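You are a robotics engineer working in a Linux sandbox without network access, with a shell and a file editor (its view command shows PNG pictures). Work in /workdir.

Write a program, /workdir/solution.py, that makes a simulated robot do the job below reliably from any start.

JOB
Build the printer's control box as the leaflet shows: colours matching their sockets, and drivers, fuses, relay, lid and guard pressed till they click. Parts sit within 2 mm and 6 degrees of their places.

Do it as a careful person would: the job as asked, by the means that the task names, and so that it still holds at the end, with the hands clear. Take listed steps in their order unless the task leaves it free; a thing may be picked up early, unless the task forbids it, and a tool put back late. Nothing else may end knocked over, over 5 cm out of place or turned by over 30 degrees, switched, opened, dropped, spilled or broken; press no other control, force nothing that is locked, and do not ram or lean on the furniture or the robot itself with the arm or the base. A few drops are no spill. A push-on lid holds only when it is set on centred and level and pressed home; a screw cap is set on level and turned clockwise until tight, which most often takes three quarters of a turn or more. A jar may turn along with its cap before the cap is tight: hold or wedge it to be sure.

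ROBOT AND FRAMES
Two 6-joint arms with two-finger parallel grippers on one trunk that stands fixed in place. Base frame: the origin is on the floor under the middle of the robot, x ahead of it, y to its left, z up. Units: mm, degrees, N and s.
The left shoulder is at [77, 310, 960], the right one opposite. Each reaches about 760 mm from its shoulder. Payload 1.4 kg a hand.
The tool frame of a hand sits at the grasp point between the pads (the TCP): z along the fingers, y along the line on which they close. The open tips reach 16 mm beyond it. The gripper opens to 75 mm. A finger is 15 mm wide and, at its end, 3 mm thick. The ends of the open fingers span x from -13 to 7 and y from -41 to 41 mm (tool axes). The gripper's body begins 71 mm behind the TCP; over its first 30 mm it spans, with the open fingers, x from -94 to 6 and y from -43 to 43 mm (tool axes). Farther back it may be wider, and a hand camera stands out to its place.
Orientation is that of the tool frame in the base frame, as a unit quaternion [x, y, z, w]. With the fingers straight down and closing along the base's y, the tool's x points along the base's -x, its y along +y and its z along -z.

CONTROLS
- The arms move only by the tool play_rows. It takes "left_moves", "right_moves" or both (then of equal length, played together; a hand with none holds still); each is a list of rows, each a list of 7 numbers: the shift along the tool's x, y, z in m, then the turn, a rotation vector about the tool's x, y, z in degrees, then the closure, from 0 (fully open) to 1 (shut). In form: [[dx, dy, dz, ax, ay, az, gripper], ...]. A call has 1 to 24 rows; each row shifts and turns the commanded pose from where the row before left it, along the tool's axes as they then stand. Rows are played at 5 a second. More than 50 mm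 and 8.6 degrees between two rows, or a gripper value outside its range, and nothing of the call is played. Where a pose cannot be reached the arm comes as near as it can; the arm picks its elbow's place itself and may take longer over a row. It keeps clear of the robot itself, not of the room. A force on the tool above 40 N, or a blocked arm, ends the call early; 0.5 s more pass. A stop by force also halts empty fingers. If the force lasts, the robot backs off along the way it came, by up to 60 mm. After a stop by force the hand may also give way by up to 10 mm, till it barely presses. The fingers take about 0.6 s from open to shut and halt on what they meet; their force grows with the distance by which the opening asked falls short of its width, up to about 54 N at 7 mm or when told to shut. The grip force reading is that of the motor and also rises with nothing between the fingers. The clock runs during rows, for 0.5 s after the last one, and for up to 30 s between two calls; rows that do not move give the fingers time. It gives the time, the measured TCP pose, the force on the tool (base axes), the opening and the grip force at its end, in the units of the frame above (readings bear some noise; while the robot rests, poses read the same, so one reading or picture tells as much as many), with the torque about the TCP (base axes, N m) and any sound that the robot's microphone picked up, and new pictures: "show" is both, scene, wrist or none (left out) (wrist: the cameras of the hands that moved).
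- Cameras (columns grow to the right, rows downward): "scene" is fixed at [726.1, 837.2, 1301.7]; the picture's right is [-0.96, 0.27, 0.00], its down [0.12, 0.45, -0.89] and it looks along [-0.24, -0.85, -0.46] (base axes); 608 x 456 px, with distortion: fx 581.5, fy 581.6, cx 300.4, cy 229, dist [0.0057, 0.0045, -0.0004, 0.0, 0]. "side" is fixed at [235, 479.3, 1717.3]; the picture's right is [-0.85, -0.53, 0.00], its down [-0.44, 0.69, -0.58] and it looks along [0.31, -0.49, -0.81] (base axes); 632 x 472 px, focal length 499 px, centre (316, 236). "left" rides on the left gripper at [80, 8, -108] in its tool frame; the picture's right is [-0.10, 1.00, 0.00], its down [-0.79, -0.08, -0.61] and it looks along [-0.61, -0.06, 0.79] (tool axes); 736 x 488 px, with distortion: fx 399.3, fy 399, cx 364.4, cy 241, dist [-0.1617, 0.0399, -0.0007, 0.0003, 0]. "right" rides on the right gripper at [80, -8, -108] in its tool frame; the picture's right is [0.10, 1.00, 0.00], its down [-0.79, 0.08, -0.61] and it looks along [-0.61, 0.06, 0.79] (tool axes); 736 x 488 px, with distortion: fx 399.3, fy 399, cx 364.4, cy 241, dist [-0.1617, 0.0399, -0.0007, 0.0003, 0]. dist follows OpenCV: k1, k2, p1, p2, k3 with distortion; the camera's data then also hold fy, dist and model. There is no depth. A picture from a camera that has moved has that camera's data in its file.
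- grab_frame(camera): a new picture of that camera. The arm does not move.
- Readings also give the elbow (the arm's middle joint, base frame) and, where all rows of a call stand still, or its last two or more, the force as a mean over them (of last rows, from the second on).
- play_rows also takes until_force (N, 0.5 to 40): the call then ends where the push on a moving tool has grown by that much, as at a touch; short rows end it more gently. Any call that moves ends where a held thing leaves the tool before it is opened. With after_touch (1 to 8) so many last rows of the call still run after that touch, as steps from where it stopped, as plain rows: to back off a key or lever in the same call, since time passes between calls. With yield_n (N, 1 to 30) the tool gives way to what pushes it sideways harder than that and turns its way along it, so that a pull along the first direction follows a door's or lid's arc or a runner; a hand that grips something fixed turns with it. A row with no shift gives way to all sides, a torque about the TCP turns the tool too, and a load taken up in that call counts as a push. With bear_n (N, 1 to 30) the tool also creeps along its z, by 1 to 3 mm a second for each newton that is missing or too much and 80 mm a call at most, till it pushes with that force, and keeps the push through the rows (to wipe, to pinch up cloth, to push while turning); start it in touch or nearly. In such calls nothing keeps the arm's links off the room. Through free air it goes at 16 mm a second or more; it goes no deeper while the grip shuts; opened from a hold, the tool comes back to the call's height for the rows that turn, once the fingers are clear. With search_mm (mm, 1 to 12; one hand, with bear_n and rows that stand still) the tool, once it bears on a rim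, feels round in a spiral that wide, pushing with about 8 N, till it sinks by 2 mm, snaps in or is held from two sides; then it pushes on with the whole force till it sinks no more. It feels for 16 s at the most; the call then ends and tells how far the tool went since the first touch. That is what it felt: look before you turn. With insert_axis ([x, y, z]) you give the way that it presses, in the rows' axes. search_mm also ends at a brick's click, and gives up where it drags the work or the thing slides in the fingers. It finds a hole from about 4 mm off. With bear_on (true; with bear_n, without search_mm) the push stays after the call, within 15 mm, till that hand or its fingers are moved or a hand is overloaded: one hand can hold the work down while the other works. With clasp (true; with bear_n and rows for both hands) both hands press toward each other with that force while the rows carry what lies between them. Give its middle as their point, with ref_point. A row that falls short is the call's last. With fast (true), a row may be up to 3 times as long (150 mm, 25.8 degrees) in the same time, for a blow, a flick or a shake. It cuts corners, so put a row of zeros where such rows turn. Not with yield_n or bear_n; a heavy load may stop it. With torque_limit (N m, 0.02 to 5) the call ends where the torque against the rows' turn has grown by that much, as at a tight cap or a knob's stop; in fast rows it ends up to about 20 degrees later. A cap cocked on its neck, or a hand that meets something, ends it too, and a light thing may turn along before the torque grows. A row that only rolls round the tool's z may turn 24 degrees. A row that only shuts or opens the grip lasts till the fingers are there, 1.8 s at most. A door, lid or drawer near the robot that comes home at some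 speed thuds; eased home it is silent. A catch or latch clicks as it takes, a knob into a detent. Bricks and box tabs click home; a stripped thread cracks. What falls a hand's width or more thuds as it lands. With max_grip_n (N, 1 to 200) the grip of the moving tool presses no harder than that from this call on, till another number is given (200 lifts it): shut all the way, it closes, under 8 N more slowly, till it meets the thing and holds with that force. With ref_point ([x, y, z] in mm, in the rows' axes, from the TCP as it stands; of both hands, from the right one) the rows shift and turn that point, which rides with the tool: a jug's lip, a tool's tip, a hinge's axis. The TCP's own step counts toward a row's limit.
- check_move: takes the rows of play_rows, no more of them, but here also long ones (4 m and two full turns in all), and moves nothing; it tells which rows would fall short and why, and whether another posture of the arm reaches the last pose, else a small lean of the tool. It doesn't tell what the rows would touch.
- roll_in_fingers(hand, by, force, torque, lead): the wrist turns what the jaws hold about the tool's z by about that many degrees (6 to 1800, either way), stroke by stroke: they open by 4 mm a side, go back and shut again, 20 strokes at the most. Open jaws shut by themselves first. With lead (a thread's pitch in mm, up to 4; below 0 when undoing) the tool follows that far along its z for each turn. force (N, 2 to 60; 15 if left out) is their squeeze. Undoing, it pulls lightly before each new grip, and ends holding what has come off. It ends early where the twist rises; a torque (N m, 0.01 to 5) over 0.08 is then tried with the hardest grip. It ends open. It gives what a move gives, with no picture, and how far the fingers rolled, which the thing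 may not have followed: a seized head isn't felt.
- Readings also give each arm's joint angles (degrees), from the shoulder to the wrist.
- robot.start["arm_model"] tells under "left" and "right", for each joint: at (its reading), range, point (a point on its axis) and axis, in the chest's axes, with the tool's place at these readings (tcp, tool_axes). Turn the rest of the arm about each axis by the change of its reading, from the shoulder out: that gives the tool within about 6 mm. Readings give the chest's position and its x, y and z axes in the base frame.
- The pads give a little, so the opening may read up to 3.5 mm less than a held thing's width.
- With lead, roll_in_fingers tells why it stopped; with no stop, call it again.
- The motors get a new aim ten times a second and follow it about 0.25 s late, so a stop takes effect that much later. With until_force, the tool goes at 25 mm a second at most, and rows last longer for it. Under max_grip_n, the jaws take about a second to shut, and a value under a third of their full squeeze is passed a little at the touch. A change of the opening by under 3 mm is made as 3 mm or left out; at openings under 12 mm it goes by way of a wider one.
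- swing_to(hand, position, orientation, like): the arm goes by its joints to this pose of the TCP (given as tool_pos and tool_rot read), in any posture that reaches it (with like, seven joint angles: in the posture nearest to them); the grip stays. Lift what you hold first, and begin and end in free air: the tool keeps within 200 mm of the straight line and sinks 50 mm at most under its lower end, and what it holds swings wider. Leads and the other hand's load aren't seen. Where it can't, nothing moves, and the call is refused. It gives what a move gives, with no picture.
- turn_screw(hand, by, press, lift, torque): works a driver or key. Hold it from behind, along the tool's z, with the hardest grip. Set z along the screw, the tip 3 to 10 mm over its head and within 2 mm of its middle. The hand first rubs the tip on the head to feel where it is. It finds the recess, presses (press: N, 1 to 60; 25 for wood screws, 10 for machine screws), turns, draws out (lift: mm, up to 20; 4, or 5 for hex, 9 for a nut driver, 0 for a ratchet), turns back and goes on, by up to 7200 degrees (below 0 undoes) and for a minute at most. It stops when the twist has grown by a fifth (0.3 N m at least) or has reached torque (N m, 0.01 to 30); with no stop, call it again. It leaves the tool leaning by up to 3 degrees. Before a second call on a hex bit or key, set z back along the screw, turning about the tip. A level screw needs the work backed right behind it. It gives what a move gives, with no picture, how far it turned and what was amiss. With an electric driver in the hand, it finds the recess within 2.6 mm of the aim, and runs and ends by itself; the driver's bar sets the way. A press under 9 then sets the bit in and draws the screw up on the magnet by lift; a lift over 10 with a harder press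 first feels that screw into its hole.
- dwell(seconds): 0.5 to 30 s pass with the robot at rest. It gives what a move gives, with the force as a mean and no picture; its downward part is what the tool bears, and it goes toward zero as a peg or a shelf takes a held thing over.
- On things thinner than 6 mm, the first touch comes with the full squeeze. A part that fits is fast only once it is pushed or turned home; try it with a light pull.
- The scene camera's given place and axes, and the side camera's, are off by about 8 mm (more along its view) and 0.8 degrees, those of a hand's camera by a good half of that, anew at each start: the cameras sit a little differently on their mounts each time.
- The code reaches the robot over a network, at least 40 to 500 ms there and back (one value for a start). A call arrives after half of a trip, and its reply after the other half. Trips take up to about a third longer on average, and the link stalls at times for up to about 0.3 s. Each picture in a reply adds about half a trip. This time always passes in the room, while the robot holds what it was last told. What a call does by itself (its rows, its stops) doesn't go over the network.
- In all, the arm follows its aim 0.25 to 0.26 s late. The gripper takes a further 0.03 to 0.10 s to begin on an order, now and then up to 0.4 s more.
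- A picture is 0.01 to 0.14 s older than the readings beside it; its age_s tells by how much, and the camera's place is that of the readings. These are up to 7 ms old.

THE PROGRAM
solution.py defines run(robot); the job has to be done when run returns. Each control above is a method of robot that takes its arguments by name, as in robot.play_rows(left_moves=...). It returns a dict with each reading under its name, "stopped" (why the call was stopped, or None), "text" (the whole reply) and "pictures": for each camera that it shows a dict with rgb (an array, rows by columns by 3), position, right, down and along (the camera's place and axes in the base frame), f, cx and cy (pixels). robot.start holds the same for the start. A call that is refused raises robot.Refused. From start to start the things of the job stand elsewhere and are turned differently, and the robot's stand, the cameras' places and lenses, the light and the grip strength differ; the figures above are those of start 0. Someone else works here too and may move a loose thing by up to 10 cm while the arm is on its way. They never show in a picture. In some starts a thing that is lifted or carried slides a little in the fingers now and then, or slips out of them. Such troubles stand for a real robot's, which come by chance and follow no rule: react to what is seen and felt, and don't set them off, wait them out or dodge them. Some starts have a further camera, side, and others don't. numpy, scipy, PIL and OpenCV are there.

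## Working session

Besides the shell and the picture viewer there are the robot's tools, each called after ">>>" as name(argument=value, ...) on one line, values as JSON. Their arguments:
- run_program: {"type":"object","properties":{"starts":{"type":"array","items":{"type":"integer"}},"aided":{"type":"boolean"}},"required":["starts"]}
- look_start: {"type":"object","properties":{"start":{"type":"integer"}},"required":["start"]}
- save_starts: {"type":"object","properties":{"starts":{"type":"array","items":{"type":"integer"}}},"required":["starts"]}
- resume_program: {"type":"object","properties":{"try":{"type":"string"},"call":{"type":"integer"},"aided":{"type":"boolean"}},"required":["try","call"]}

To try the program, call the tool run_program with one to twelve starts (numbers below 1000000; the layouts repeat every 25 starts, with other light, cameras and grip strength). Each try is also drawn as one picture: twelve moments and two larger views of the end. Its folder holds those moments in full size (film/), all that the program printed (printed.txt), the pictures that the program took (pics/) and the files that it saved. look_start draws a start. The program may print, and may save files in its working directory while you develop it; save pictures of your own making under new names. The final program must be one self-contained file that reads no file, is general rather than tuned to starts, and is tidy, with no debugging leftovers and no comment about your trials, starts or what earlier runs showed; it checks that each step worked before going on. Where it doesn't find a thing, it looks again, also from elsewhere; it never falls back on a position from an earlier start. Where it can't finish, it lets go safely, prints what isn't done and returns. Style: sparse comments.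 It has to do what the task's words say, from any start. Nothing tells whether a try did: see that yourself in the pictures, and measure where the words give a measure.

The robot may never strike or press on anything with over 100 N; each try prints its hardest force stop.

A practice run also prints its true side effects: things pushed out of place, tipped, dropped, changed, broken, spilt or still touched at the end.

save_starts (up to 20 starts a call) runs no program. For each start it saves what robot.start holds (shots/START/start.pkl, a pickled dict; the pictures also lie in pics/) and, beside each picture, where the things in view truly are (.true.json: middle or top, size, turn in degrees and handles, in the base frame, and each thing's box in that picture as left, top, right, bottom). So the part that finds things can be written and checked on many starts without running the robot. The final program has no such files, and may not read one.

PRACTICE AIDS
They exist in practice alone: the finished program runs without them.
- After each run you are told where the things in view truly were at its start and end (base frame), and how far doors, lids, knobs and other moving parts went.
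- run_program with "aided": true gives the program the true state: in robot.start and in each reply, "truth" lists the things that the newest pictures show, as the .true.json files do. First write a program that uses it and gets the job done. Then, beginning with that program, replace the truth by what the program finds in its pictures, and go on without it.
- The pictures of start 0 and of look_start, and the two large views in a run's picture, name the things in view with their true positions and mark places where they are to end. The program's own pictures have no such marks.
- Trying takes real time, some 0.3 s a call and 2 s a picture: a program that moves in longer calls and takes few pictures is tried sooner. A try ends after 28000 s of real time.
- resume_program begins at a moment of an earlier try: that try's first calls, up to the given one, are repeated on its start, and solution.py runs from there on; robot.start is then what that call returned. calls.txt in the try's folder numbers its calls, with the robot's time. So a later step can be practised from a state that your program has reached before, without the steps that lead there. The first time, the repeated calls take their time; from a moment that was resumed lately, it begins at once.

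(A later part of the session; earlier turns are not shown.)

```bash
cd /workdir && cat build.py && wc -l src/*.py dev/*.py && cat src/a_geom.py src/b_vision.py
```

```text
import glob,sys
src='\n\n'.join(open(f).read().rstrip('\n')+'\n' for f in sorted(glob.glob('/workdir/src/[a-z]_*.py')))
for f in sys.argv[1:]: src+='\n\n'+open(f'/workdir/dev/{f}.py').read()
open('/workdir/solution.py','w').write(src);compile(src,'s','exec')
   172 src/a_geom.py
   252 src/b_vision.py
   115 src/c_parts.py
   247 src/d_world.py
   196 src/e_arm.py
    29 src/f_find.py
   359 src/g_job.py
     9 dev/aid.py
    41 dev/arm.py
    25 dev/ba.py
     4 dev/core.py
    63 dev/hooks.py
    45 dev/jba.py
    47 dev/kin.py
     6 dev/lk.py
    21 dev/parts.py
    36 dev/sheet.py
    49 dev/show.py
    24 dev/t1.py
    36 dev/t10.py
    26 dev/t11.py
    31 dev/t12.py
    19 dev/t13.py
    17 dev/t14.py
    10 dev/t15.py
    28 dev/t16.py
    22 dev/t17.py
    24 dev/t2.py
    15 dev/t3.py
     9 dev/t4.py
    12 dev/t5.py
    29 dev/t6.py
     7 dev/t7.py
    27 dev/t8.py
    18 dev/t9.py
    12 dev/truth.py
   206 dev/vis.py
    61 dev/x1.py
    65 dev/x2.py
    64 dev/x3.py
  2478 total
"""Builds the printer's control box with two soft arms.

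The hand cameras fit edge models of the parts. One Kalman filter holds the parts' poses and the
errors of the arms' readings, so each part is lined up with its seat by sight before it is pressed.
Units: mm, degrees, N. Poses are 4 x 4 matrices; twists are (shift, rotation vector in rad).
"""
import itertools

import cv2
import numpy as np
from scipy.spatial import ConvexHull
from scipy.spatial.transform import Rotation


# ---------------------------------------------------------------- geometry

def spin(axis, degrees):
    """Rotation about x, y or z (0, 1, 2); takes arrays of angles too."""
    a = np.radians(degrees)
    i, j = (axis + 1) % 3, (axis + 2) % 3
    R = np.zeros(np.shape(a) + (3, 3))
    R[..., axis, axis] = 1
    R[..., i, i] = R[..., j, j] = np.cos(a)
    R[..., j, i] = np.sin(a)
    R[..., i, j] = -np.sin(a)
    return R


def pose(p=(0, 0, 0), R=np.eye(3)):
    T = np.zeros(np.broadcast_shapes(np.shape(p)[:-1], np.shape(R)[:-2]) + (4, 4))
    T[..., :3, :3], T[..., :3, 3], T[..., 3, 3] = R, p, 1
    return T


def flat(x, y, z, yaw=0):
    return pose((x, y, z), spin(2, yaw))


def raised(T, height):
    return pose((0, 0, height)) @ T


def inv(T):
    R = np.swapaxes(T[..., :3, :3], -1, -2)
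    return pose(-(R @ T[..., :3, 3:])[..., 0], R)


def xf(T, P):
    return np.asarray(P, float) @ np.swapaxes(T[..., :3, :3], -1, -2) + (
        T[..., None, :3, 3] if np.ndim(P) > 1 else T[..., :3, 3])


def rot(v):
    return Rotation.from_rotvec(v).as_matrix()


def rotvec(R):
    return Rotation.from_matrix(R).as_rotvec()


def twist(v):
    return pose(v[:3], rot(v[3:]))


def untwist(T):
    return np.concatenate([T[..., :3, 3], rotvec(T[..., :3, :3])], -1)


def adjoint(T):
    R = T[:3, :3]
    return np.block([[R, np.cross(T[:3, 3], R.T).T], [0 * R, R]])


def unit(v):
    return v / (np.linalg.norm(v, axis=-1, keepdims=True) + 1e-12)


def wrap(a, period=360):
    return (a + period / 2) % period - period / 2


def heading(T):
    return np.degrees(np.arctan2(T[1, 0] - T[0, 1], T[0, 0] + T[1, 1]))


def angle(T):
    return np.degrees(np.arccos(np.clip((np.trace(T[:3, :3]) - 1) / 2, -1, 1)))


def spread(mm, degrees):
    return np.diag(np.r_[np.ones(3) * mm, np.ones(3) * np.radians(degrees)] ** 2)


def between(A, B, share):
    share = np.asarray(share, float)[..., None]
    turn = rotvec(A[:3, :3].T @ B[:3, :3])
    return pose(A[:3, 3] + share * (B[:3, 3] - A[:3, 3]), A[:3, :3] @ rot(share * turn))


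DOWN = np.diag([-1., 1, -1])
UP = np.array([0., 0, 1])


def aim(yaw, tilt):
    """Tool axes with the fingers down, leaning forward (away from the camera) by tilt."""
    return spin(2, yaw) @ spin(1, -np.asarray(tilt, float)) @ DOWN


class Kinematics:
    """Closed-form model: a vertical joint, three pitch joints, then yaw and roll."""

    def __init__(self, start, hand):
        model, used = start['arm_model'][hand], [0, 1, 3, 4, 5, 6]
        chest = pose(start['chest position'], np.array(start['chest axes'], float).T)
        P = xf(chest, np.array(model['point'])[used])
        A = unit(np.array(model['axis'])[used] @ chest[:3, :3].T)
        T = chest @ pose(model['tcp'], Rotation.from_matrix(np.array(model['tool_axes']).T).as_matrix())
        self.q0, self.limits = np.array(model['at'], float)[used], np.array(model['range'], float)[used]
        self.base = P[0]
        centre = P[5] + A[5] * ((P[4] - P[5]) @ A[5])
        self.wrist = xf(inv(T), centre)
        azimuth, pitch = self.split(T)[:2]
        plane = (np.vstack([P, centre]) - self.base) @ spin(2, azimuth)
        c = plane[:, 0] + 1j * plane[:, 2]
        self.shoulder, self.links = c[1], (abs(c[2] - c[1]), abs(c[3] - c[2]))
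        self.stub = (c[6] - c[3]) * np.exp(1j * np.radians(pitch))
        M = spin(2, azimuth) @ spin(1, pitch)
        self.signs = np.sign([A[0, 2], *(A[1:4] @ M[:, 1]), A[4] @ M[:, 0], -A[5] @ T[:3, 2]])
        self.zero = self.q0 - self.signs * self.angles(T)

    def split(self, T):
        w = xf(T, self.wrist) - self.base
        azimuth = np.degrees(np.arctan2(w[..., 1], w[..., 0]))
        R = spin(2, -azimuth) @ T[..., :3, :3] @ DOWN
        pitch, yaw, roll = np.degrees([np.arctan2(R[..., 0, 2], R[..., 2, 2]),
                                       np.arcsin(np.clip(-R[..., 1, 2], -1, 1)),
                                       np.arctan2(R[..., 1, 0], R[..., 1, 1])])
        return azimuth, pitch, yaw, roll, np.hypot(w[..., 0], w[..., 1]) + 1j * w[..., 2]

    def angles(self, T):
        azimuth, pitch, yaw, roll, w = self.split(T)
        c = w - self.stub * np.exp(-1j * np.radians(pitch)) - self.shoulder
        (a, b), d = self.links, np.abs(c)
        with np.errstate(invalid='ignore'):
            upper = -np.degrees(np.angle(c) + np.arccos((a * a + d * d - b * b) / (2 * a * d)))
            fore = -np.degrees(np.angle(c) - np.arccos((b * b + d * d - a * a) / (2 * b * d)))
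        return np.stack([azimuth, upper, fore - upper, pitch - fore, yaw, roll], -1)

    def joints(self, T):
        """Joint angles for tool poses; NaN beyond the reach."""
        return self.zero + self.signs * self.angles(T)

    def chain(self, q):
        a = (q - self.zero) * self.signs
        pitch = np.cumsum(a[..., 1:4], -1)
        return a, pitch[..., 2], np.exp(-1j * np.radians(pitch)) * [*self.links, self.stub]

    def tool(self, q):
        a, pitch, links = self.chain(q)
        w = self.shoulder + links.sum(-1)
        Z = spin(2, a[..., 0])
        R = Z @ spin(1, pitch) @ spin(0, a[..., 4]) @ spin(2, a[..., 5]) @ DOWN
        return pose(self.base + Z[..., 0] * w.real[..., None] + UP * w.imag[..., None] - R @ self.wrist, R)

    def jacobian(self, q):
        """Twist of the tool, in its own axes, for a degree of each joint."""
        return untwist(inv(self.tool(q)) @ self.tool(q + .01 * np.eye(6))).T * 100

    def slack(self, q):
        """Degrees left to the nearest joint end or to a stretched elbow."""
        room = np.minimum(q - self.limits[:, 0] - [0, 0, 15, 0, 20, 0], self.limits[:, 1] - q).min(-1)
        return np.nan_to_num(room, nan=-99)
# ---------------------------------------------------------------- edge models and pictures

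GREY = (115, 115, 110)


class View:
    """A picture with its distortion taken out."""
    maps = {}

    def __init__(self, picture):
        h, w = picture['rgb'].shape[:2]
        dist = np.array(picture.get('dist', np.zeros(5)), float)
        pad = np.array((64, 32) if dist[0] < -.05 else (0, 0))
        self.f = f = float(picture['f'])
        self.c = pad + [picture['cx'], picture['cy']]
        self.size = (int(w + 2 * pad[0]), int(h + 2 * pad[1]))
        key = (f, *self.c, *self.size, *dist)
        if key not in self.maps:
            K = np.array([[f, 0, picture['cx'] - .5], [0, picture.get('fy', f), picture['cy'] - .5], [0, 0, 1]])
            N = np.array([[f, 0, self.c[0]], [0, f, self.c[1]], [0, 0, 1]])
            x, y = cv2.initUndistortRectifyMap(K, dist, None, N, self.size, cv2.CV_32FC1)
            self.maps[key] = x, y, (x > 2) & (x < w - 3) & (y > 2) & (y < h - 3)
        x, y, self.valid = self.maps[key]
        self.image = cv2.remap(picture['rgb'].astype(np.float32), x, y, cv2.INTER_CUBIC,
                               borderMode=cv2.BORDER_REPLICATE)
        self.soft = cv2.GaussianBlur(self.image, (0, 0), .6)
        axes = np.c_[picture['right'], picture['down'], picture['along']]
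        self.given = pose(picture['position'], Rotation.from_matrix(axes).as_matrix())
        self.slopes = {}

    def pixel(self, P):
        return P[..., :2] / np.maximum(P[..., 2:], 1) * self.f + self.c

    def ray(self, uv):
        uv = (np.asarray(uv, float) - self.c) / self.f
        return unit(np.concatenate([uv, np.ones(uv.shape[:-1] + (1,))], -1))

    def colours(self, uv):
        grid = np.float32(uv if uv.ndim == 3 else uv[:, None])
        found = cv2.remap(self.soft, grid[..., 0], grid[..., 1], cv2.INTER_CUBIC, borderMode=cv2.BORDER_REPLICATE)
        return found.reshape(uv.shape[:-1] + (3,))

    def shows(self, P):
        i = np.rint(np.clip(self.pixel(P), -1, self.size)).astype(int)
        inside = (P[..., 2] > 20) & (i >= 0).all(-1) & (i < self.size).all(-1)
        return inside & self.valid[i[..., 1] % self.size[1], i[..., 0] % self.size[0]]

    def slope(self, blur):
        if blur not in self.slopes:
            image = cv2.GaussianBlur(self.image, (0, 0), .9 * blur)
            gain = self.valid[..., None] * np.float32(blur / 2)
            self.slopes[blur] = [cv2.Sobel(image, -1, *order, ksize=1) * gain for order in ((1, 0), (0, 1))]
        return self.slopes[blur]


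def rect(x, y, a, b, r=0):
    corners = np.array([[1, 1], [-1, 1], [-1, -1], [1, -1]]) * [a / 2 - r, b / 2 - r] + [x, y]
    if not r:
        return corners
    t = np.radians(np.add.outer(90 * np.arange(4), [0, 45, 90])).ravel()
    return np.repeat(corners, 3, 0) + r * np.c_[np.cos(t), np.sin(t)]


def disc(x, y, r, n=12):
    t = np.arange(n) * 2 * np.pi / n
    return np.c_[np.cos(t), np.sin(t)] * r * 2 / (1 + np.cos(np.pi / n)) + [x, y]


def prism(outline, z0, z1, colour, weight=1):
    return np.vstack([np.c_[outline, np.full(len(outline), z)] for z in (z0, z1)]), colour, weight


def peg(x, y, r, z0, z1, colour):
    shank = prism(disc(x, y, r, 8), z0, z1 - r, colour)[0]
    return np.vstack([shank, np.c_[disc(x, y, r / 3, 8), np.full(8, z1)]]), colour, 1


def mark(outline, z, colour, layer=1, weight=1):
    return prism(outline, z - .01, z + .004 * layer, colour, weight)


class Model:
    """Convex solids (corners, colour, weight of the edges) with points along their edges."""

    def __init__(self, solids, step=1.5, outline_only=False):
        self.solids, self.planes, points = solids, [], []
        for k, (corners, colour, weight) in enumerate(solids):
            hull = ConvexHull(corners)
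            self.planes.append(hull.equations[np.unique(hull.equations.round(6), axis=0, return_index=True)[1]])
            thin = np.ptp(corners, axis=0).min() < .1
            for i, near in enumerate(hull.neighbors if weight else ()):
                for side, j in enumerate(near):
                    m, n = hull.equations[[i, j], :3]
                    if j < i or m @ n > .9999 or thin and max(m[2], n[2]) < .9:
                        continue
                    a, b = corners[np.delete(hull.simplices[i], side)]
                    length = np.linalg.norm(b - a)
                    count = max(1, round(length / step))
                    rounded = outline_only or m @ n > .5
                    points += [np.r_[a + (b - a) * (t + .5) / count, (b - a) / length, m, n, k, rounded,
                                     weight * min(1, length / count / step)] for t in range(count) if length > .5]
        points = np.reshape(points, (-1, 15))
        self.P, self.tangent, self.face_a, self.face_b = np.split(points[:, :12], 4, 1)
        self.owner, self.rounded, self.weight = points[:, 12].astype(int), points[:, 13] > 0, points[:, 14]
        self.colours = np.array([s[1] for s in solids] + [GREY], float)
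        self.middles = np.array([s[0].mean(0) for s in solids])
        self.radii = np.array([np.linalg.norm(s[0] - s[0].mean(0), axis=1).max() for s in solids])
        corners = np.vstack([s[0] for s in solids])
        self.corners = corners[ConvexHull(corners).vertices]
        self.centre, self.half = (corners.min(0) + corners.max(0)) / 2, np.ptp(corners, axis=0) / 2

    def cast(self, T, rays):
        """First hits of the camera's rays with the model at T: range, solid and face normal."""
        eye, rays = inv(T)[:3, 3], rays @ T[:3, :3]
        far, who, normal = np.full(len(rays), 1e9), np.full(len(rays), -1), np.zeros(rays.shape)
        m = self.middles - eye
        near = (rays @ m.T) ** 2 > (m * m).sum(1) - self.radii ** 2
        for k in np.flatnonzero(near.any(0)):
            i, planes = np.flatnonzero(near[:, k]), self.planes[k]
            rate = rays[i] @ planes[:, :3].T + 1e-12
            t = -(planes[:, :3] @ eye + planes[:, 3]) / rate
            entry = np.where(rate < 0, t, -1e9)
            first = entry.max(1)
            hit = (first < np.where(rate > 0, t, 1e9).min(1)) & (first < far[i]) & (first > 0)
            far[i[hit]], who[i[hit]], normal[i[hit]] = first[hit], k, planes[entry.argmax(1)[hit], :3]
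        return far, who, normal

    def hits(self, T, rays, others):
        """As cast, with the colours; other things count as solid -2."""
        far, who, normal = self.cast(T, rays)
        colour = self.colours[who]
        for model, place in others:
            far2, who2, _ = model.cast(place, rays)
            front = far2 < far
            far[front], who[front], colour[front] = far2[front], -2, model.colours[who2[front]]
        return far, who, normal, colour

    def edges(self, view, T, others=()):
        """The edge points that show with the model at T in the camera's frame."""
        sight = self.P - inv(T)[:3, 3]
        a, b = (sight * self.face_a).sum(1) < 0, (sight * self.face_b).sum(1) < 0
        C = xf(T, self.P)
        i = np.flatnonzero(np.where(self.rounded, a != b, a | b) & view.shows(C))
        C, along = C[i], self.tangent[i] @ T[:3, :3].T
        side = np.cross(unit(C), along)
        length = np.linalg.norm(side, axis=1)
        side = unit(side) * .2
        hit = self.hits(T, unit(np.vstack([C + side, C - side])), others)
        far, who, normal, colour = (np.stack(np.split(x, 2)) for x in hit)
        far -= np.linalg.norm(C, axis=1)
        mine = who == self.owner[i]
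        same = (colour[0] == colour[1]).all(1) & (who >= 0).all(0)
        ok = (mine & (np.abs(far) < 2.5)).any(0) & ~(~mine & (far < -1)).any(0) & (length > .3)
        ok &= ~(same & ((normal[0] * normal[1]).sum(1) > .9) & (np.abs(far[0] - far[1]) < 2.5))
        found = dict(i=i, P=self.P[i], n=unit(side[:, :2]), step=colour[0] - colour[1], known=(who != -1).all(0),
                     w=self.weight[i] * length * np.where(same, .5, 1))
        return {k: v[ok] for k, v in found.items()}

    def surface(self, view, T, others=(), n=26):
        """A grid over the model's patch of the picture: seen colours, the model's colours and solids."""
        uv = view.pixel(xf(T, self.corners))
        low, high = np.maximum(uv.min(0) - 3, 0), np.minimum(uv.max(0) + 3, view.size)
        uv = np.stack(np.meshgrid(*np.linspace(low, high, n).T), -1).reshape(-1, 2)
        rays = view.ray(uv)
        _, who, _, colour = self.hits(T, rays, others)
        return view.colours(uv), colour, np.where(view.shows(rays * 100), who, -2)


def chroma(colour):
    return colour - colour.mean(-1, keepdims=True)


def likeness(seen, colour):
    """From 0 to 1, how far seen colours have the hue of a strong colour, in shade or in glare."""
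    c = chroma(seen)
    same_hue = np.clip(((unit(c) * unit(chroma(np.asarray(colour, float)))).sum(-1) - .85) / .08, 0, 1)
    return same_hue * np.clip(np.linalg.norm(c, axis=-1) / (seen.max(-1) + 15) / .15 - 1, 0, 1)


def response(slope, edges):
    """How well colour slopes (points, samples, 3) suit the colour steps of the edge points."""
    step = edges['step']
    light, hue = step.mean(1), chroma(step)
    size = np.sqrt((slope * slope).sum(2))
    coloured = np.minimum(size, np.maximum(np.einsum('nsc,nc->ns', slope, unit(hue)), 0) * 2.5)
    shaded = np.maximum(slope.sum(2) * np.sign(light)[:, None], 0) * .57
    return np.where((np.linalg.norm(hue, axis=1) > 35)[:, None], coloured,
                    np.where(((np.abs(light) > 45) & edges['known'])[:, None], shaded, size))


def find_edges(view, edges, uv, reach):
    """Where each edge truly lies, within reach pixels across it, and how clear it is."""
    s = np.arange(-reach - 1.5, reach + 1.6, .5)
    profile = view.colours(uv[:, None] + edges['n'][:, None] * s[:, None])
    r = response(profile[:, 2:] - profile[:, :-2], edges)
    s, m = s[2:-2], r[:, 1:-1]
    merit = ((m >= r[:, :-2]) & (m > r[:, 2:])) * m / (m + 15) * np.exp(-(s / reach) ** 2)
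    k, j = np.arange(len(uv)), merit.argmax(1)
    a, b, c = r[k, j], r[k, j + 1], r[k, j + 2]
    shift = s[j] + np.clip(.25 * (a - c) / np.minimum(a - 2 * b + c, -1e-6), -.25, .25)
    light = profile.mean(2)
    before, after = light[k, j], light[k, j + 4]
    shift += .25 * (after - before) / (after + before + 10)  # blur in linear light widens what is bright
    return uv + edges['n'] * shift[:, None], (merit[k, j] > 0) * b * b / (b * b + 64)


class Fit:
    """A model's pose in the camera's frame, refined from a guess; prior is the information about centre."""

    def __init__(self, view, model, guess, centre, prior, others=(), reaches=(4, 2.5, 1.5)):
        self.T, self.H, self.score, self.seen, self.edges = guess, np.zeros((6, 6)), 0., 0., None
        for k, reach in enumerate(reaches):
            if k in (0, len(reaches) - 1) or reach > 3:
                e = model.edges(view, self.T, others)
            if len(e['i']) < 15:
                return
            goal, clear = find_edges(view, e, view.pixel(xf(self.T, e['P'])), reach)
            for width in (.6, .4, .3, .3):
                C = xf(self.T, e['P'])
                miss = ((goal - view.pixel(C)) * e['n']).sum(1)
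                w = e['w'] * clear / (1 + (miss / (reach * width)) ** 2) ** 2
                g = (np.c_[e['n'], -(e['n'] * C[:, :2]).sum(1) / C[:, 2]] * (view.f / C[:, 2:])) @ self.T[:3, :3]
                J = np.c_[g, np.cross(e['P'], g)]
                H = 2 * (J * w[:, None]).T @ J
                pull = 2 * J.T @ (w * miss) - prior @ untwist(inv(centre) @ self.T)
                self.T = self.T @ twist(np.linalg.solve(H + prior, pull))
        good = clear * np.exp(-.5 * (miss / .6) ** 2)
        self.H, self.seen, self.score = H, e['w'].sum(), good @ e['w'] / e['w'].sum()
        self.edges = dict(e, good=good, miss=miss, J=J, used=w)
        offset = untwist(inv(centre) @ self.T)
        self.surprise = offset @ prior @ offset


def sweep(view, model, T, span, others=(), blur=1):
    """The best sideways shift of the model within span pixels: score and pose."""
    e = model.edges(view, T, others)
    if len(e['i']) < 15:
        return 0., T
    pick = np.linspace(0, len(e['i']) - 1, min(160, len(e['i']))).astype(int)
    e = {k: v[pick] for k, v in e.items()}
    steps = np.arange(-(span // blur), span // blur + 1) * blur
    shifts = np.stack(np.meshgrid(steps, steps), -1).reshape(-1, 2).astype(int)
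    uv = np.rint(view.pixel(xf(T, e['P']))).astype(int)
    x, y = (np.clip(uv[:, k, None] + shifts[:, k], 0, view.size[k] - 1) for k in (0, 1))
    gx, gy = (g.reshape(-1, 3).take(y * view.size[0] + x, 0) for g in view.slope(blur))
    nx, ny = np.float32(e['n']).T[:, :, None, None]
    across = gy * nx - gx * ny
    r = np.maximum(response(gx * nx + gy * ny, e) - np.sqrt((across * across).sum(2)), 0)
    scores = e['w'] @ (r / (r + 6)) / e['w'].sum()
    middle = xf(T, e['P'].mean(0))
    moved = view.ray(view.pixel(middle) + shifts[scores.argmax()])
    return scores.max(), pose(R=rot(np.cross(unit(middle), moved))) @ T
```

```bash
cd /workdir && cat src/c_parts.py src/d_world.py
```

```text
# ---------------------------------------------------------------- the parts, z up from their lowest point

GREEN, RED, YELLOW, BLUE = (20, 85, 35), (190, 40, 40), (215, 185, 50), (30, 75, 185)
ORANGE, RUST, GOLD, STEEL = (225, 100, 30), (120, 45, 10), (200, 170, 100), (170, 165, 160)
WHITE, SHADE, BLACK, DARK = (185, 180, 170), (70, 68, 62), (25, 25, 25), (5, 5, 5)
PEGS = ((-49.5, -35.5), (49.5, -35.5), (-49.5, 35.5), (49.5, 4))
PINS = tuple(itertools.product((-16, 16), repeat=2))
DRIVER_SOCKETS = ((-36, 21), (-12, 21), (12, 21), (36, 21))
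FUSE_SOCKETS = {'red fuse': (-38, -20), 'yellow fuse': (-20, -20)}
RELAY_SOCKET = (32, -20)
SOCKET_TOP = 9.1


def board_model():
    def strip(x, y, length, colour):
        return [prism(rect(x, y, 4.65, length), 1.6, SOCKET_TOP, colour),
                mark(rect(x, y, 1.5, length - 3.1), SOCKET_TOP, DARK)]

    solids = [prism(rect(0, 0, 109.55, 81.6, 2), 0, 1.6, GREEN), prism(rect(2, -9, 20, 12.9), 1.6, 21.3, DARK),
              prism(rect(2, -28, 12, 12), 1.6, 2.9, BLACK), prism(rect(50.8, -20, 6.7, 12), 1.6, 6.4, STEEL)]
    solids += [prism(disc(-50, y, 2.9), 1.6, 8.6, STEEL, .3) for y in (6, -4)]
    for x, y in PEGS:
        solids += [mark(disc(x, y, 3.95), 1.6, GOLD), mark(disc(x, y, 2.3), 1.6, DARK, 2)]
    for x, y in DRIVER_SOCKETS:
        solids += strip(x - 6.35, y, 22, RED) + strip(x + 6.35, y, 22, BLACK)
    for (x, y), colour in zip(FUSE_SOCKETS.values(), (RED, YELLOW)):
        solids += strip(x, y, 18.5, colour)
    for dx in (-5, 5):
        solids += strip(RELAY_SOCKET[0] + dx, RELAY_SOCKET[1], 16.5, BLUE)
    return Model(solids, 2)


def case_model():
    solids, outer = [prism(rect(0, 0, 123.6, 95.7, .6), 2.7, 6.5, BLUE)], rect(0, 0, 123.8, 95.9, 3)
    for s in (1, -1):
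        solids += [prism(s * outer[:6], 6.5, 22, BLUE), prism(rect(s * 60.4, 0, 3, 89.9), 6.5, 22, BLUE)]
    for x, y in PEGS:
        solids += [prism(disc(x, y, 3.9), 6.5, 11.2, BLUE), peg(x, y, 1.85, 11.2, 18.3, BLUE)]
    return Model(solids, 2)


def driver_model():
    solids = [prism(rect(0, 0, 15.2, 20.3), 8.6, 10.4, WHITE), mark(rect(-6.75, 0, 1.7, 19), 10.4, RED),
              prism(rect(0, 0, 11.95, 12.85), 10.4, 12.4, BLUE)]
    for x, colour in ((-6.35, RED), (6.35, BLACK)):
        solids += [prism(rect(x, 0, 2.5, 20.3), 6.15, 8.6, colour), prism(rect(x, 0, .1, 18.4), 0, 6.15, GREY, 0)]
    return Model(solids + [prism(rect(x, 0, 1.15, 12.85), 12.4, 22.1, BLUE) for x in (-5.4, -1.8, 1.8, 5.4)], 1.2)


def fuse_model(colour):
    return Model([prism(rect(0, 0, 6.3, 18.75), 16.9, 19.5, colour), prism(rect(0, 0, 4.25, 18.75), 6.65, 16.9, colour),
                  prism(rect(0, 0, .6, 14), 0, 6.65, BLACK, 0)], 1.2)


def relay_model():
    blades = [prism(rect(x, y, .6, 4), 0, 6, STEEL, .5) for x in (-5, 5) for y in (-4, 4)]
    return Model([prism(rect(0, 0, 15.2, 19), 6, 22, BLUE)] + blades, 1.2)


def lid_model():
    return Model([prism(rect(0, 0, 124, 96, 2.5), 5, 29, ORANGE), prism(rect(0, 0, 52, 52, 3.5), 29, 38.9, ORANGE),
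                  prism(rect(0, 0, 117, 89), 0, 5, ORANGE, 0), mark(disc(0, 0, 18, 24), 38.9, RUST)]
                 + [peg(x, y, 1.4, 38.9, 55.5, STEEL) for x, y in PINS], 2)


def fan_model():
    return Model([prism(rect(0, 0, 40, 40, 2.6), .3, 10, BLACK), mark(disc(0, 0, 18.7, 24), 10, DARK, 1, .5),
                  mark(disc(0, 0, 7.6, 24), 10, (130, 130, 130), 2)]
                 + [mark(disc(x, y, 1.8, 10), 10, DARK) for x, y in PINS], 1.6)


def guard_model():
    rings = ((18, SHADE), (12.5, WHITE), (10.5, SHADE), (5, WHITE))
    return Model([prism(rect(0, 0, 40, 40, 2.6), .3, 8.7, WHITE), mark(rect(0, 0, 38, 2), 8.7, WHITE, 5),
                  mark(rect(0, 0, 2, 38), 8.7, WHITE, 6)]
                 + [mark(disc(0, 0, r, 24), 8.7, colour, k + 1) for k, (r, colour) in enumerate(rings)]
                 + [mark(disc(x, y, 1.75, 10), 8.7, SHADE) for x, y in PINS], 1.6)


def tray_model():
    rims = [rect(0, s * 97.5, 330, 5) for s in (1, -1)] + [rect(s * 162.5, 0, 5, 190) for s in (1, -1)]
    return Model([prism(rect(0, 0, 330, 200), 0, 4, GREY, 0)] + [prism(rim, 4, 10, GREY, 0) for rim in rims])


def finger_solids(side, opening, pad):
    """One finger in the tool's frame, grown by pad."""
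    def section(z, front, back, thick):
        return [(front + pad, -pad, z), (front + pad, thick + pad, z), (back - pad, -pad, z), (back - pad, 2.8 + pad, z)]

    tip, kink = section(16 + pad, 5, -4.9, 2.8), section(-10.2, 4.5, -32.7, 7.9)
    root = section(-45, 4.5, -88, 22.4) + section(-32, 4.5, -60, 17) + (section(-64, 4.5, -88, 24) if pad else [])
    return [((np.array(P) + [0, opening / 2, 0]) * [1, side, 1], BLACK, 0 if pad else 1) for P in (tip + kink, kink + root)]


def finger_outline(opening):
    model = Model(finger_solids(1, opening, 0) + finger_solids(-1, opening, 0), outline_only=True)
    model.weight *= (model.P[:, 2] > -4) | (model.P[:, 2] > -40) & (model.P[:, 0] > 3)
    return model


def hand_model(opening):
    return Model(finger_solids(1, opening, .7) + finger_solids(-1, opening, .7)
                 + [prism(rect(-43, 0, 102, opening + 70), -130, -57, BLACK, 0)])


def hand_points():
    """Points on the lower side of a hand, and the way that each goes as it opens."""
    edge = np.array([(4.5, 24, -45), (4.5, 8, -10), (5, 2.8, 16), (-5, 2.8, 16), (-32.7, 2.8, -10.2), (-60, 6, -27),
                     (-88, 24, -33)])
    edge = np.vstack([np.linspace(a, b, n) for a, b, n in zip(edge, edge[1:], (6, 8, 4, 12, 7, 5))])
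    finger = np.vstack([edge, edge * [1, 0, 1]])
    body = np.mgrid[-94:8:7j, -55:55:7j, -57:-57:1j].reshape(3, -1).T
    camera = np.mgrid[55:97:4j, -32:32:5j, -95:-95:1j].reshape(3, -1).T
    sides = np.repeat([.5, -.5, 0], [len(finger), len(finger), len(body) + len(camera)])
    return np.vstack([finger, finger * [1, -1, 1], body, camera]), np.outer(sides, [0, 1, 0])
# ---------------------------------------------------------------- where everything is

TABLE, TRAY = 750., 754.
PINCH = np.array([-1., 0, 12])  # the spot between the pads that holds a part


class Thing:
    """T is the pose in the parent's frame: the room (None), an arm's camera or another thing.

    It looks the same after 1 / turns of a turn. Grips are (point, yaw of the hand, width, extra cost).
    """

    def __init__(self, name, model, colour=None, turns=1, grips=(), least=.48):
        self.name, self.model, self.colour, self.turns, self.grips, self.least = name, model, colour, turns, grips, least
        self.T = self.parent = self.slot = self.base = self.seat = self.depth = self.clicks = None

    def goes_on(self, base, seat, depth, clicks=True):
        """Its place on another thing, and how far above that it first touches."""
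        self.base, self.seat, self.depth, self.clicks = base, seat, depth, clicks
        return self


class World:
    """A Kalman filter over the things' poses and each arm's errors.

    An arm's errors are four terms a joint (offset, gain, curve and a local wander), the play of the
    first joint and the camera's seat on its mount.
    """
    WANDER = np.array([.15, .1, .1, .12, .12, .12])
    ERRORS = np.r_[np.full(6, 2.5), np.full(6, 1.5), np.full(6, .6), WANDER, .1, 4, 4, 8, np.full(3, .006)]

    def __init__(self, arms, things):
        self.arms, self.things, size = arms, things, 0
        for item in (*arms, *things):
            count = len(self.ERRORS) if item in arms else 6
            item.slot, size = np.arange(size, size + count), size + count
        self.x, self.P = np.zeros(size), np.zeros((size, size))
        for arm in arms:
            arm.world, arm.seen_at = self, arm.q
            self.P[arm.slot, arm.slot] = self.ERRORS ** 2
            self.x[arm.slot[24]] = .2

    @staticmethod
    def terms(arm, q):
        u = np.radians(q - [15, 55, 70, 50, 90, 0])
        one = np.ones_like(u)
        return np.concatenate([t[..., None] * np.eye(6) for t in (one, u, u * u, one)]
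                              + [(one * np.eye(6)[0] * -arm.lash)[..., None]], -1)

    def error(self, arm, q):
        """True joint angles less their readings."""
        return self.terms(arm, q) @ self.x[arm.slot[:25]]

    def locate(self, item, camera=True):
        """Pose in the room, and its twist about the room's origin for a change of the state."""
        G = np.zeros((6, len(self.x)))
        if item is None:
            return np.eye(4), G
        if item in self.arms:
            q = item.q + self.error(item, item.q)
            T = item.kin.tool(q)
            G[:, item.slot[:25]] = adjoint(T) @ item.kin.jacobian(q) @ self.terms(item, item.q)
            if camera:
                T = T @ item.mount @ twist(self.x[item.slot[25:]])
                G[:, item.slot[25:]] = adjoint(T)
            return T, G
        base, G = self.locate(item.parent)
        G[:, item.slot] += adjoint(base @ pose(item.T[:3, 3]))
        return base @ item.T, G

    def where(self, item):
        """The pose of a thing or of an arm's tool."""
        return self.locate(item, False)[0]

    def relative(self, arm, item):
        """Pose in the arm's camera, its twist for a change of the state, and that twist's covariance."""
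        (C, Gc), (T, G) = self.locate(arm), self.locate(item, False)
        J = adjoint(inv(T)) @ (G - Gc)
        return inv(C) @ T, J, J @ self.P @ J.T + spread(.01, .005)

    def root(self, thing):
        """What carries the thing: the lowest thing of its stack, or an arm."""
        while thing not in self.arms and thing.parent is not None:
            thing = thing.parent
        return thing

    def put(self, thing, T, mm=(15, 15, .3), degrees=(.3, .3, 10), parent=None):
        thing.T, thing.parent = T, parent
        self.P[thing.slot], self.P[:, thing.slot] = 0, 0
        self.loosen(thing, mm, degrees, np.eye(3))

    def loosen(self, thing, mm, degrees, axes=None, about=None):
        """Let a thing have moved along and round these axes of its parent (the room's if left out)."""
        if axes is None:
            axes = self.locate(thing.parent)[0][:3, :3].T
        A = adjoint(pose(np.zeros(3) if about is None else about - thing.T[:3, 3], axes))
        self.P[np.ix_(thing.slot, thing.slot)] += A @ spread(np.array(mm), np.array(degrees)) @ A.T

    def attach(self, thing, parent):
        (T, G), (base, Gb) = self.locate(thing), self.locate(parent)
        thing.T, thing.parent = inv(base) @ T, parent
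        A = np.eye(len(self.x))
        A[thing.slot] = adjoint(inv(base @ pose(thing.T[:3, 3]))) @ (G - Gb)
        self.P = A @ self.P @ A.T

    def age(self, arm):
        """The wander is forgotten as the joints move on."""
        keep = np.exp(-np.abs(arm.q - arm.seen_at) / [1.5, 8, 8, 8, 8, 8] - .02)
        i, arm.seen_at = arm.slot[18:24], arm.q
        self.x[i] *= keep
        self.P[i] *= keep[:, None]
        self.P[:, i] *= keep
        self.P[i, i] += self.WANDER ** 2 * (1 - keep ** 2)
        self.P[arm.slot[:6], arm.slot[:6]] += .05 ** 2 * (1 - keep)

    def strain(self, arm, force):
        """Under a load the joints give by more than they read."""
        i = arm.slot[18:24]
        self.P[i, i] += (force * np.array([.01, .02, .02, .03, .03, .02])) ** 2

    def learn(self, arm, item, fit, size):
        T, J, S = self.relative(arm, item)
        sight = np.r_[T[:3, 3] @ T[:3, :3], 0, 0, 0]
        floor = spread(.03, 8 / size) + np.outer(sight, sight) * (.12 / size) ** 2 + S * .04 ** 2
        damp = np.linalg.inv(np.eye(6) + fit.H @ floor)
        H, prior = damp @ fit.H, np.linalg.inv(S)
        after = np.linalg.inv(H + prior)
        gain = self.P @ J.T @ prior
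        step = gain @ after @ damp @ (fit.H + prior) @ untwist(inv(T) @ fit.T)
        self.P -= gain @ (S - after) @ gain.T
        self.P = (self.P + self.P.T) / 2
        for a in self.arms:
            self.x[a.slot] += step[a.slot]
        for thing in self.things:
            if thing.T is not None:
                d = step[thing.slot]
                thing.T = pose(thing.T[:3, 3] + d[:3], rot(d[3:]) @ thing.T[:3, :3])

    def screens(self, arm, thing=None):
        """What may hide the thing, in the camera's frame."""
        back = inv(self.locate(arm)[0])
        return ([(a.shape(), back @ self.where(a)) for a in self.arms]
                + [(t.model, back @ self.where(t)) for t in self.things
                   if t is not thing and t.T is not None and len(t.model.P)])

    def match(self, view, model, T, S, others, slack=5):
        """The best fit of a model about T, searched as widely as the covariance S asks."""
        prior = np.linalg.inv(S)
        e = model.edges(view, T, others)
        if len(e['i']) < 15:
            return None
        P = e['P'][::max(1, len(e['P']) // 60)]
        flow = (view.pixel(xf(T @ np.array([twist(v) for v in 1e-4 * np.eye(6)]), P)) - view.pixel(xf(T, P))) * 1e4
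        mean = flow.mean(1)
        shift = np.sqrt(np.linalg.eigvalsh(mean.T @ S @ mean)[-1])
        flow = (flow - mean[:, None]).reshape(6, -1)
        root = np.linalg.cholesky(S)
        power, modes = np.linalg.eigh(root.T @ (flow @ flow.T / len(P)) @ root)
        warp, modes = np.sqrt(np.maximum(power, 1e-9)), root @ modes
        fit = Fit(view, model, T, T, prior, others)
        if max(shift, warp[-1]) < 1.5 and fit.score > .5:
            return fit
        span = int(min(3 * shift, 90)) + slack
        for blur in range(1 + span // 25, 6):
            counts = (1.2 * warp / blur + .3).astype(int)
            if np.prod(2 * counts + 1) <= 36 or blur == 5:
                break
        grid = np.array(list(itertools.product(*(np.arange(-n, n + 1) * 2 * blur / w for n, w in zip(counts, warp)))))
        grid = grid[np.argsort((grid ** 2).sum(1))[:36]]
        tries = sorted((sweep(view, model, T @ twist(modes @ g), span, others, blur) for g in grid), key=lambda t: -t[0])
        reaches = (4 * blur, 2.5 * blur, 4, 2.5, 1.5)[2 * (blur == 1):]
        fits = [fit] + [Fit(view, model, guess, T, prior, others, reaches) for _, guess in tries[:3]]
        return max(fits, key=lambda f: f.score * min(1, f.seen / max(g.seen for g in fits) / .8)
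                   - .002 * f.surprise if f.seen else -9)

    def unsettle(self, thing, much):
        """Allow for a slide in the fingers or a push; with much over 1, for a tilt as well."""
        if thing.parent in self.arms:
            tool = inv(self.locate(thing.parent)[0]) @ self.where(thing.parent)
            self.loosen(thing, np.array([2, .3, 2]) * much, np.array([.8, 3, .8]) * much, tool[:3, :3], xf(tool, PINCH))
        else:
            level = much if much > 1 else 0
            self.loosen(thing, (2 * much, 2 * much, level), (level, level, 2 * much))

    def track(self, arm, view, thing, widen=True):
        """Fit a thing where it is expected. True if it is there, False if not, None if it is out of sight."""
        others, before, found = self.screens(arm, thing), self.P, []
        for much in (0, 1, 3) if widen else (0,):
            self.P = before.copy()
            self.unsettle(thing, much)
            T, _, S = self.relative(arm, thing)
            fit = self.match(view, thing.model, T, S, others)
            if fit is None or fit.seen < 30:
                break
            found.append((fit.score - .025 * much - .005 * max(0, fit.surprise - 20), fit, self.P))
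            if max(f[0] for f in found) > thing.least + .07:
                break
        self.P = before
        if not found:
            return None
        merit, fit, P = max(found, key=lambda f: f[0])
        if merit < thing.least + (0 if widen else .1):
            return False
        self.P = P
        self.learn(arm, thing, fit, thing.model.half.max())
        return True

    def calibrate(self, arm, view):
        """Find the camera's seat from the outline of the fingers."""
        T, _, S = self.relative(arm, arm)
        fit = self.match(view, finger_outline(arm.width), T, S, ())
        if fit is None or fit.score < .5:
            return False
        self.learn(arm, arm, fit, 60)
        return True


class Terrain:
    """A height map of the known things; beyond the trays low clutter is assumed."""
    CORNER, SHAPE = np.array([0, -900]), (1800, 900)

    def __init__(self, world, trays, without=()):
        self.height = np.full(self.SHAPE, TABLE + 30, np.float32)
        things = [(t, world.where(t)) for t in world.things if t.T is not None]
        clear = np.vstack([xf(T, t.model.corners * 1.1) for t, T in things if t in trays] + [np.empty((0, 3))])
        if len(clear):
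            self.paint(np.vstack([clear, clear * [0, 1, 1]]), TABLE)
        for t, T in things:
            middle = xf(T, t.model.centre)[:2]
            self.paint(disc(*middle, np.linalg.norm(t.model.half[:2]) * (t not in trays) + 45), TABLE)
        solids = [xf(T, s[0]) for t, T in things if t not in without and world.root(t) not in world.arms
                  for s in t.model.solids]
        for P in sorted(solids, key=lambda P: P[:, 2].max()):
            self.paint(P, P[:, 2].max())
        self.height = cv2.dilate(self.height, np.ones((3, 3), np.uint8))

    def paint(self, P, z):
        cv2.fillConvexPoly(self.height, cv2.convexHull(np.int32(np.rint(P[:, :2] - self.CORNER))), float(z))

    def under(self, P):
        i = np.clip(np.rint(np.nan_to_num(P[..., :2]) - self.CORNER), 0, np.array(self.SHAPE[::-1]) - 1).astype(int)
        return self.height[i[..., 1], i[..., 0]]

    def room(self, T, points):
        """The least height of these points over the map, for each pose."""
        P = xf(T, points)
        return (P[..., 2] - self.under(P)).min(-1)
```

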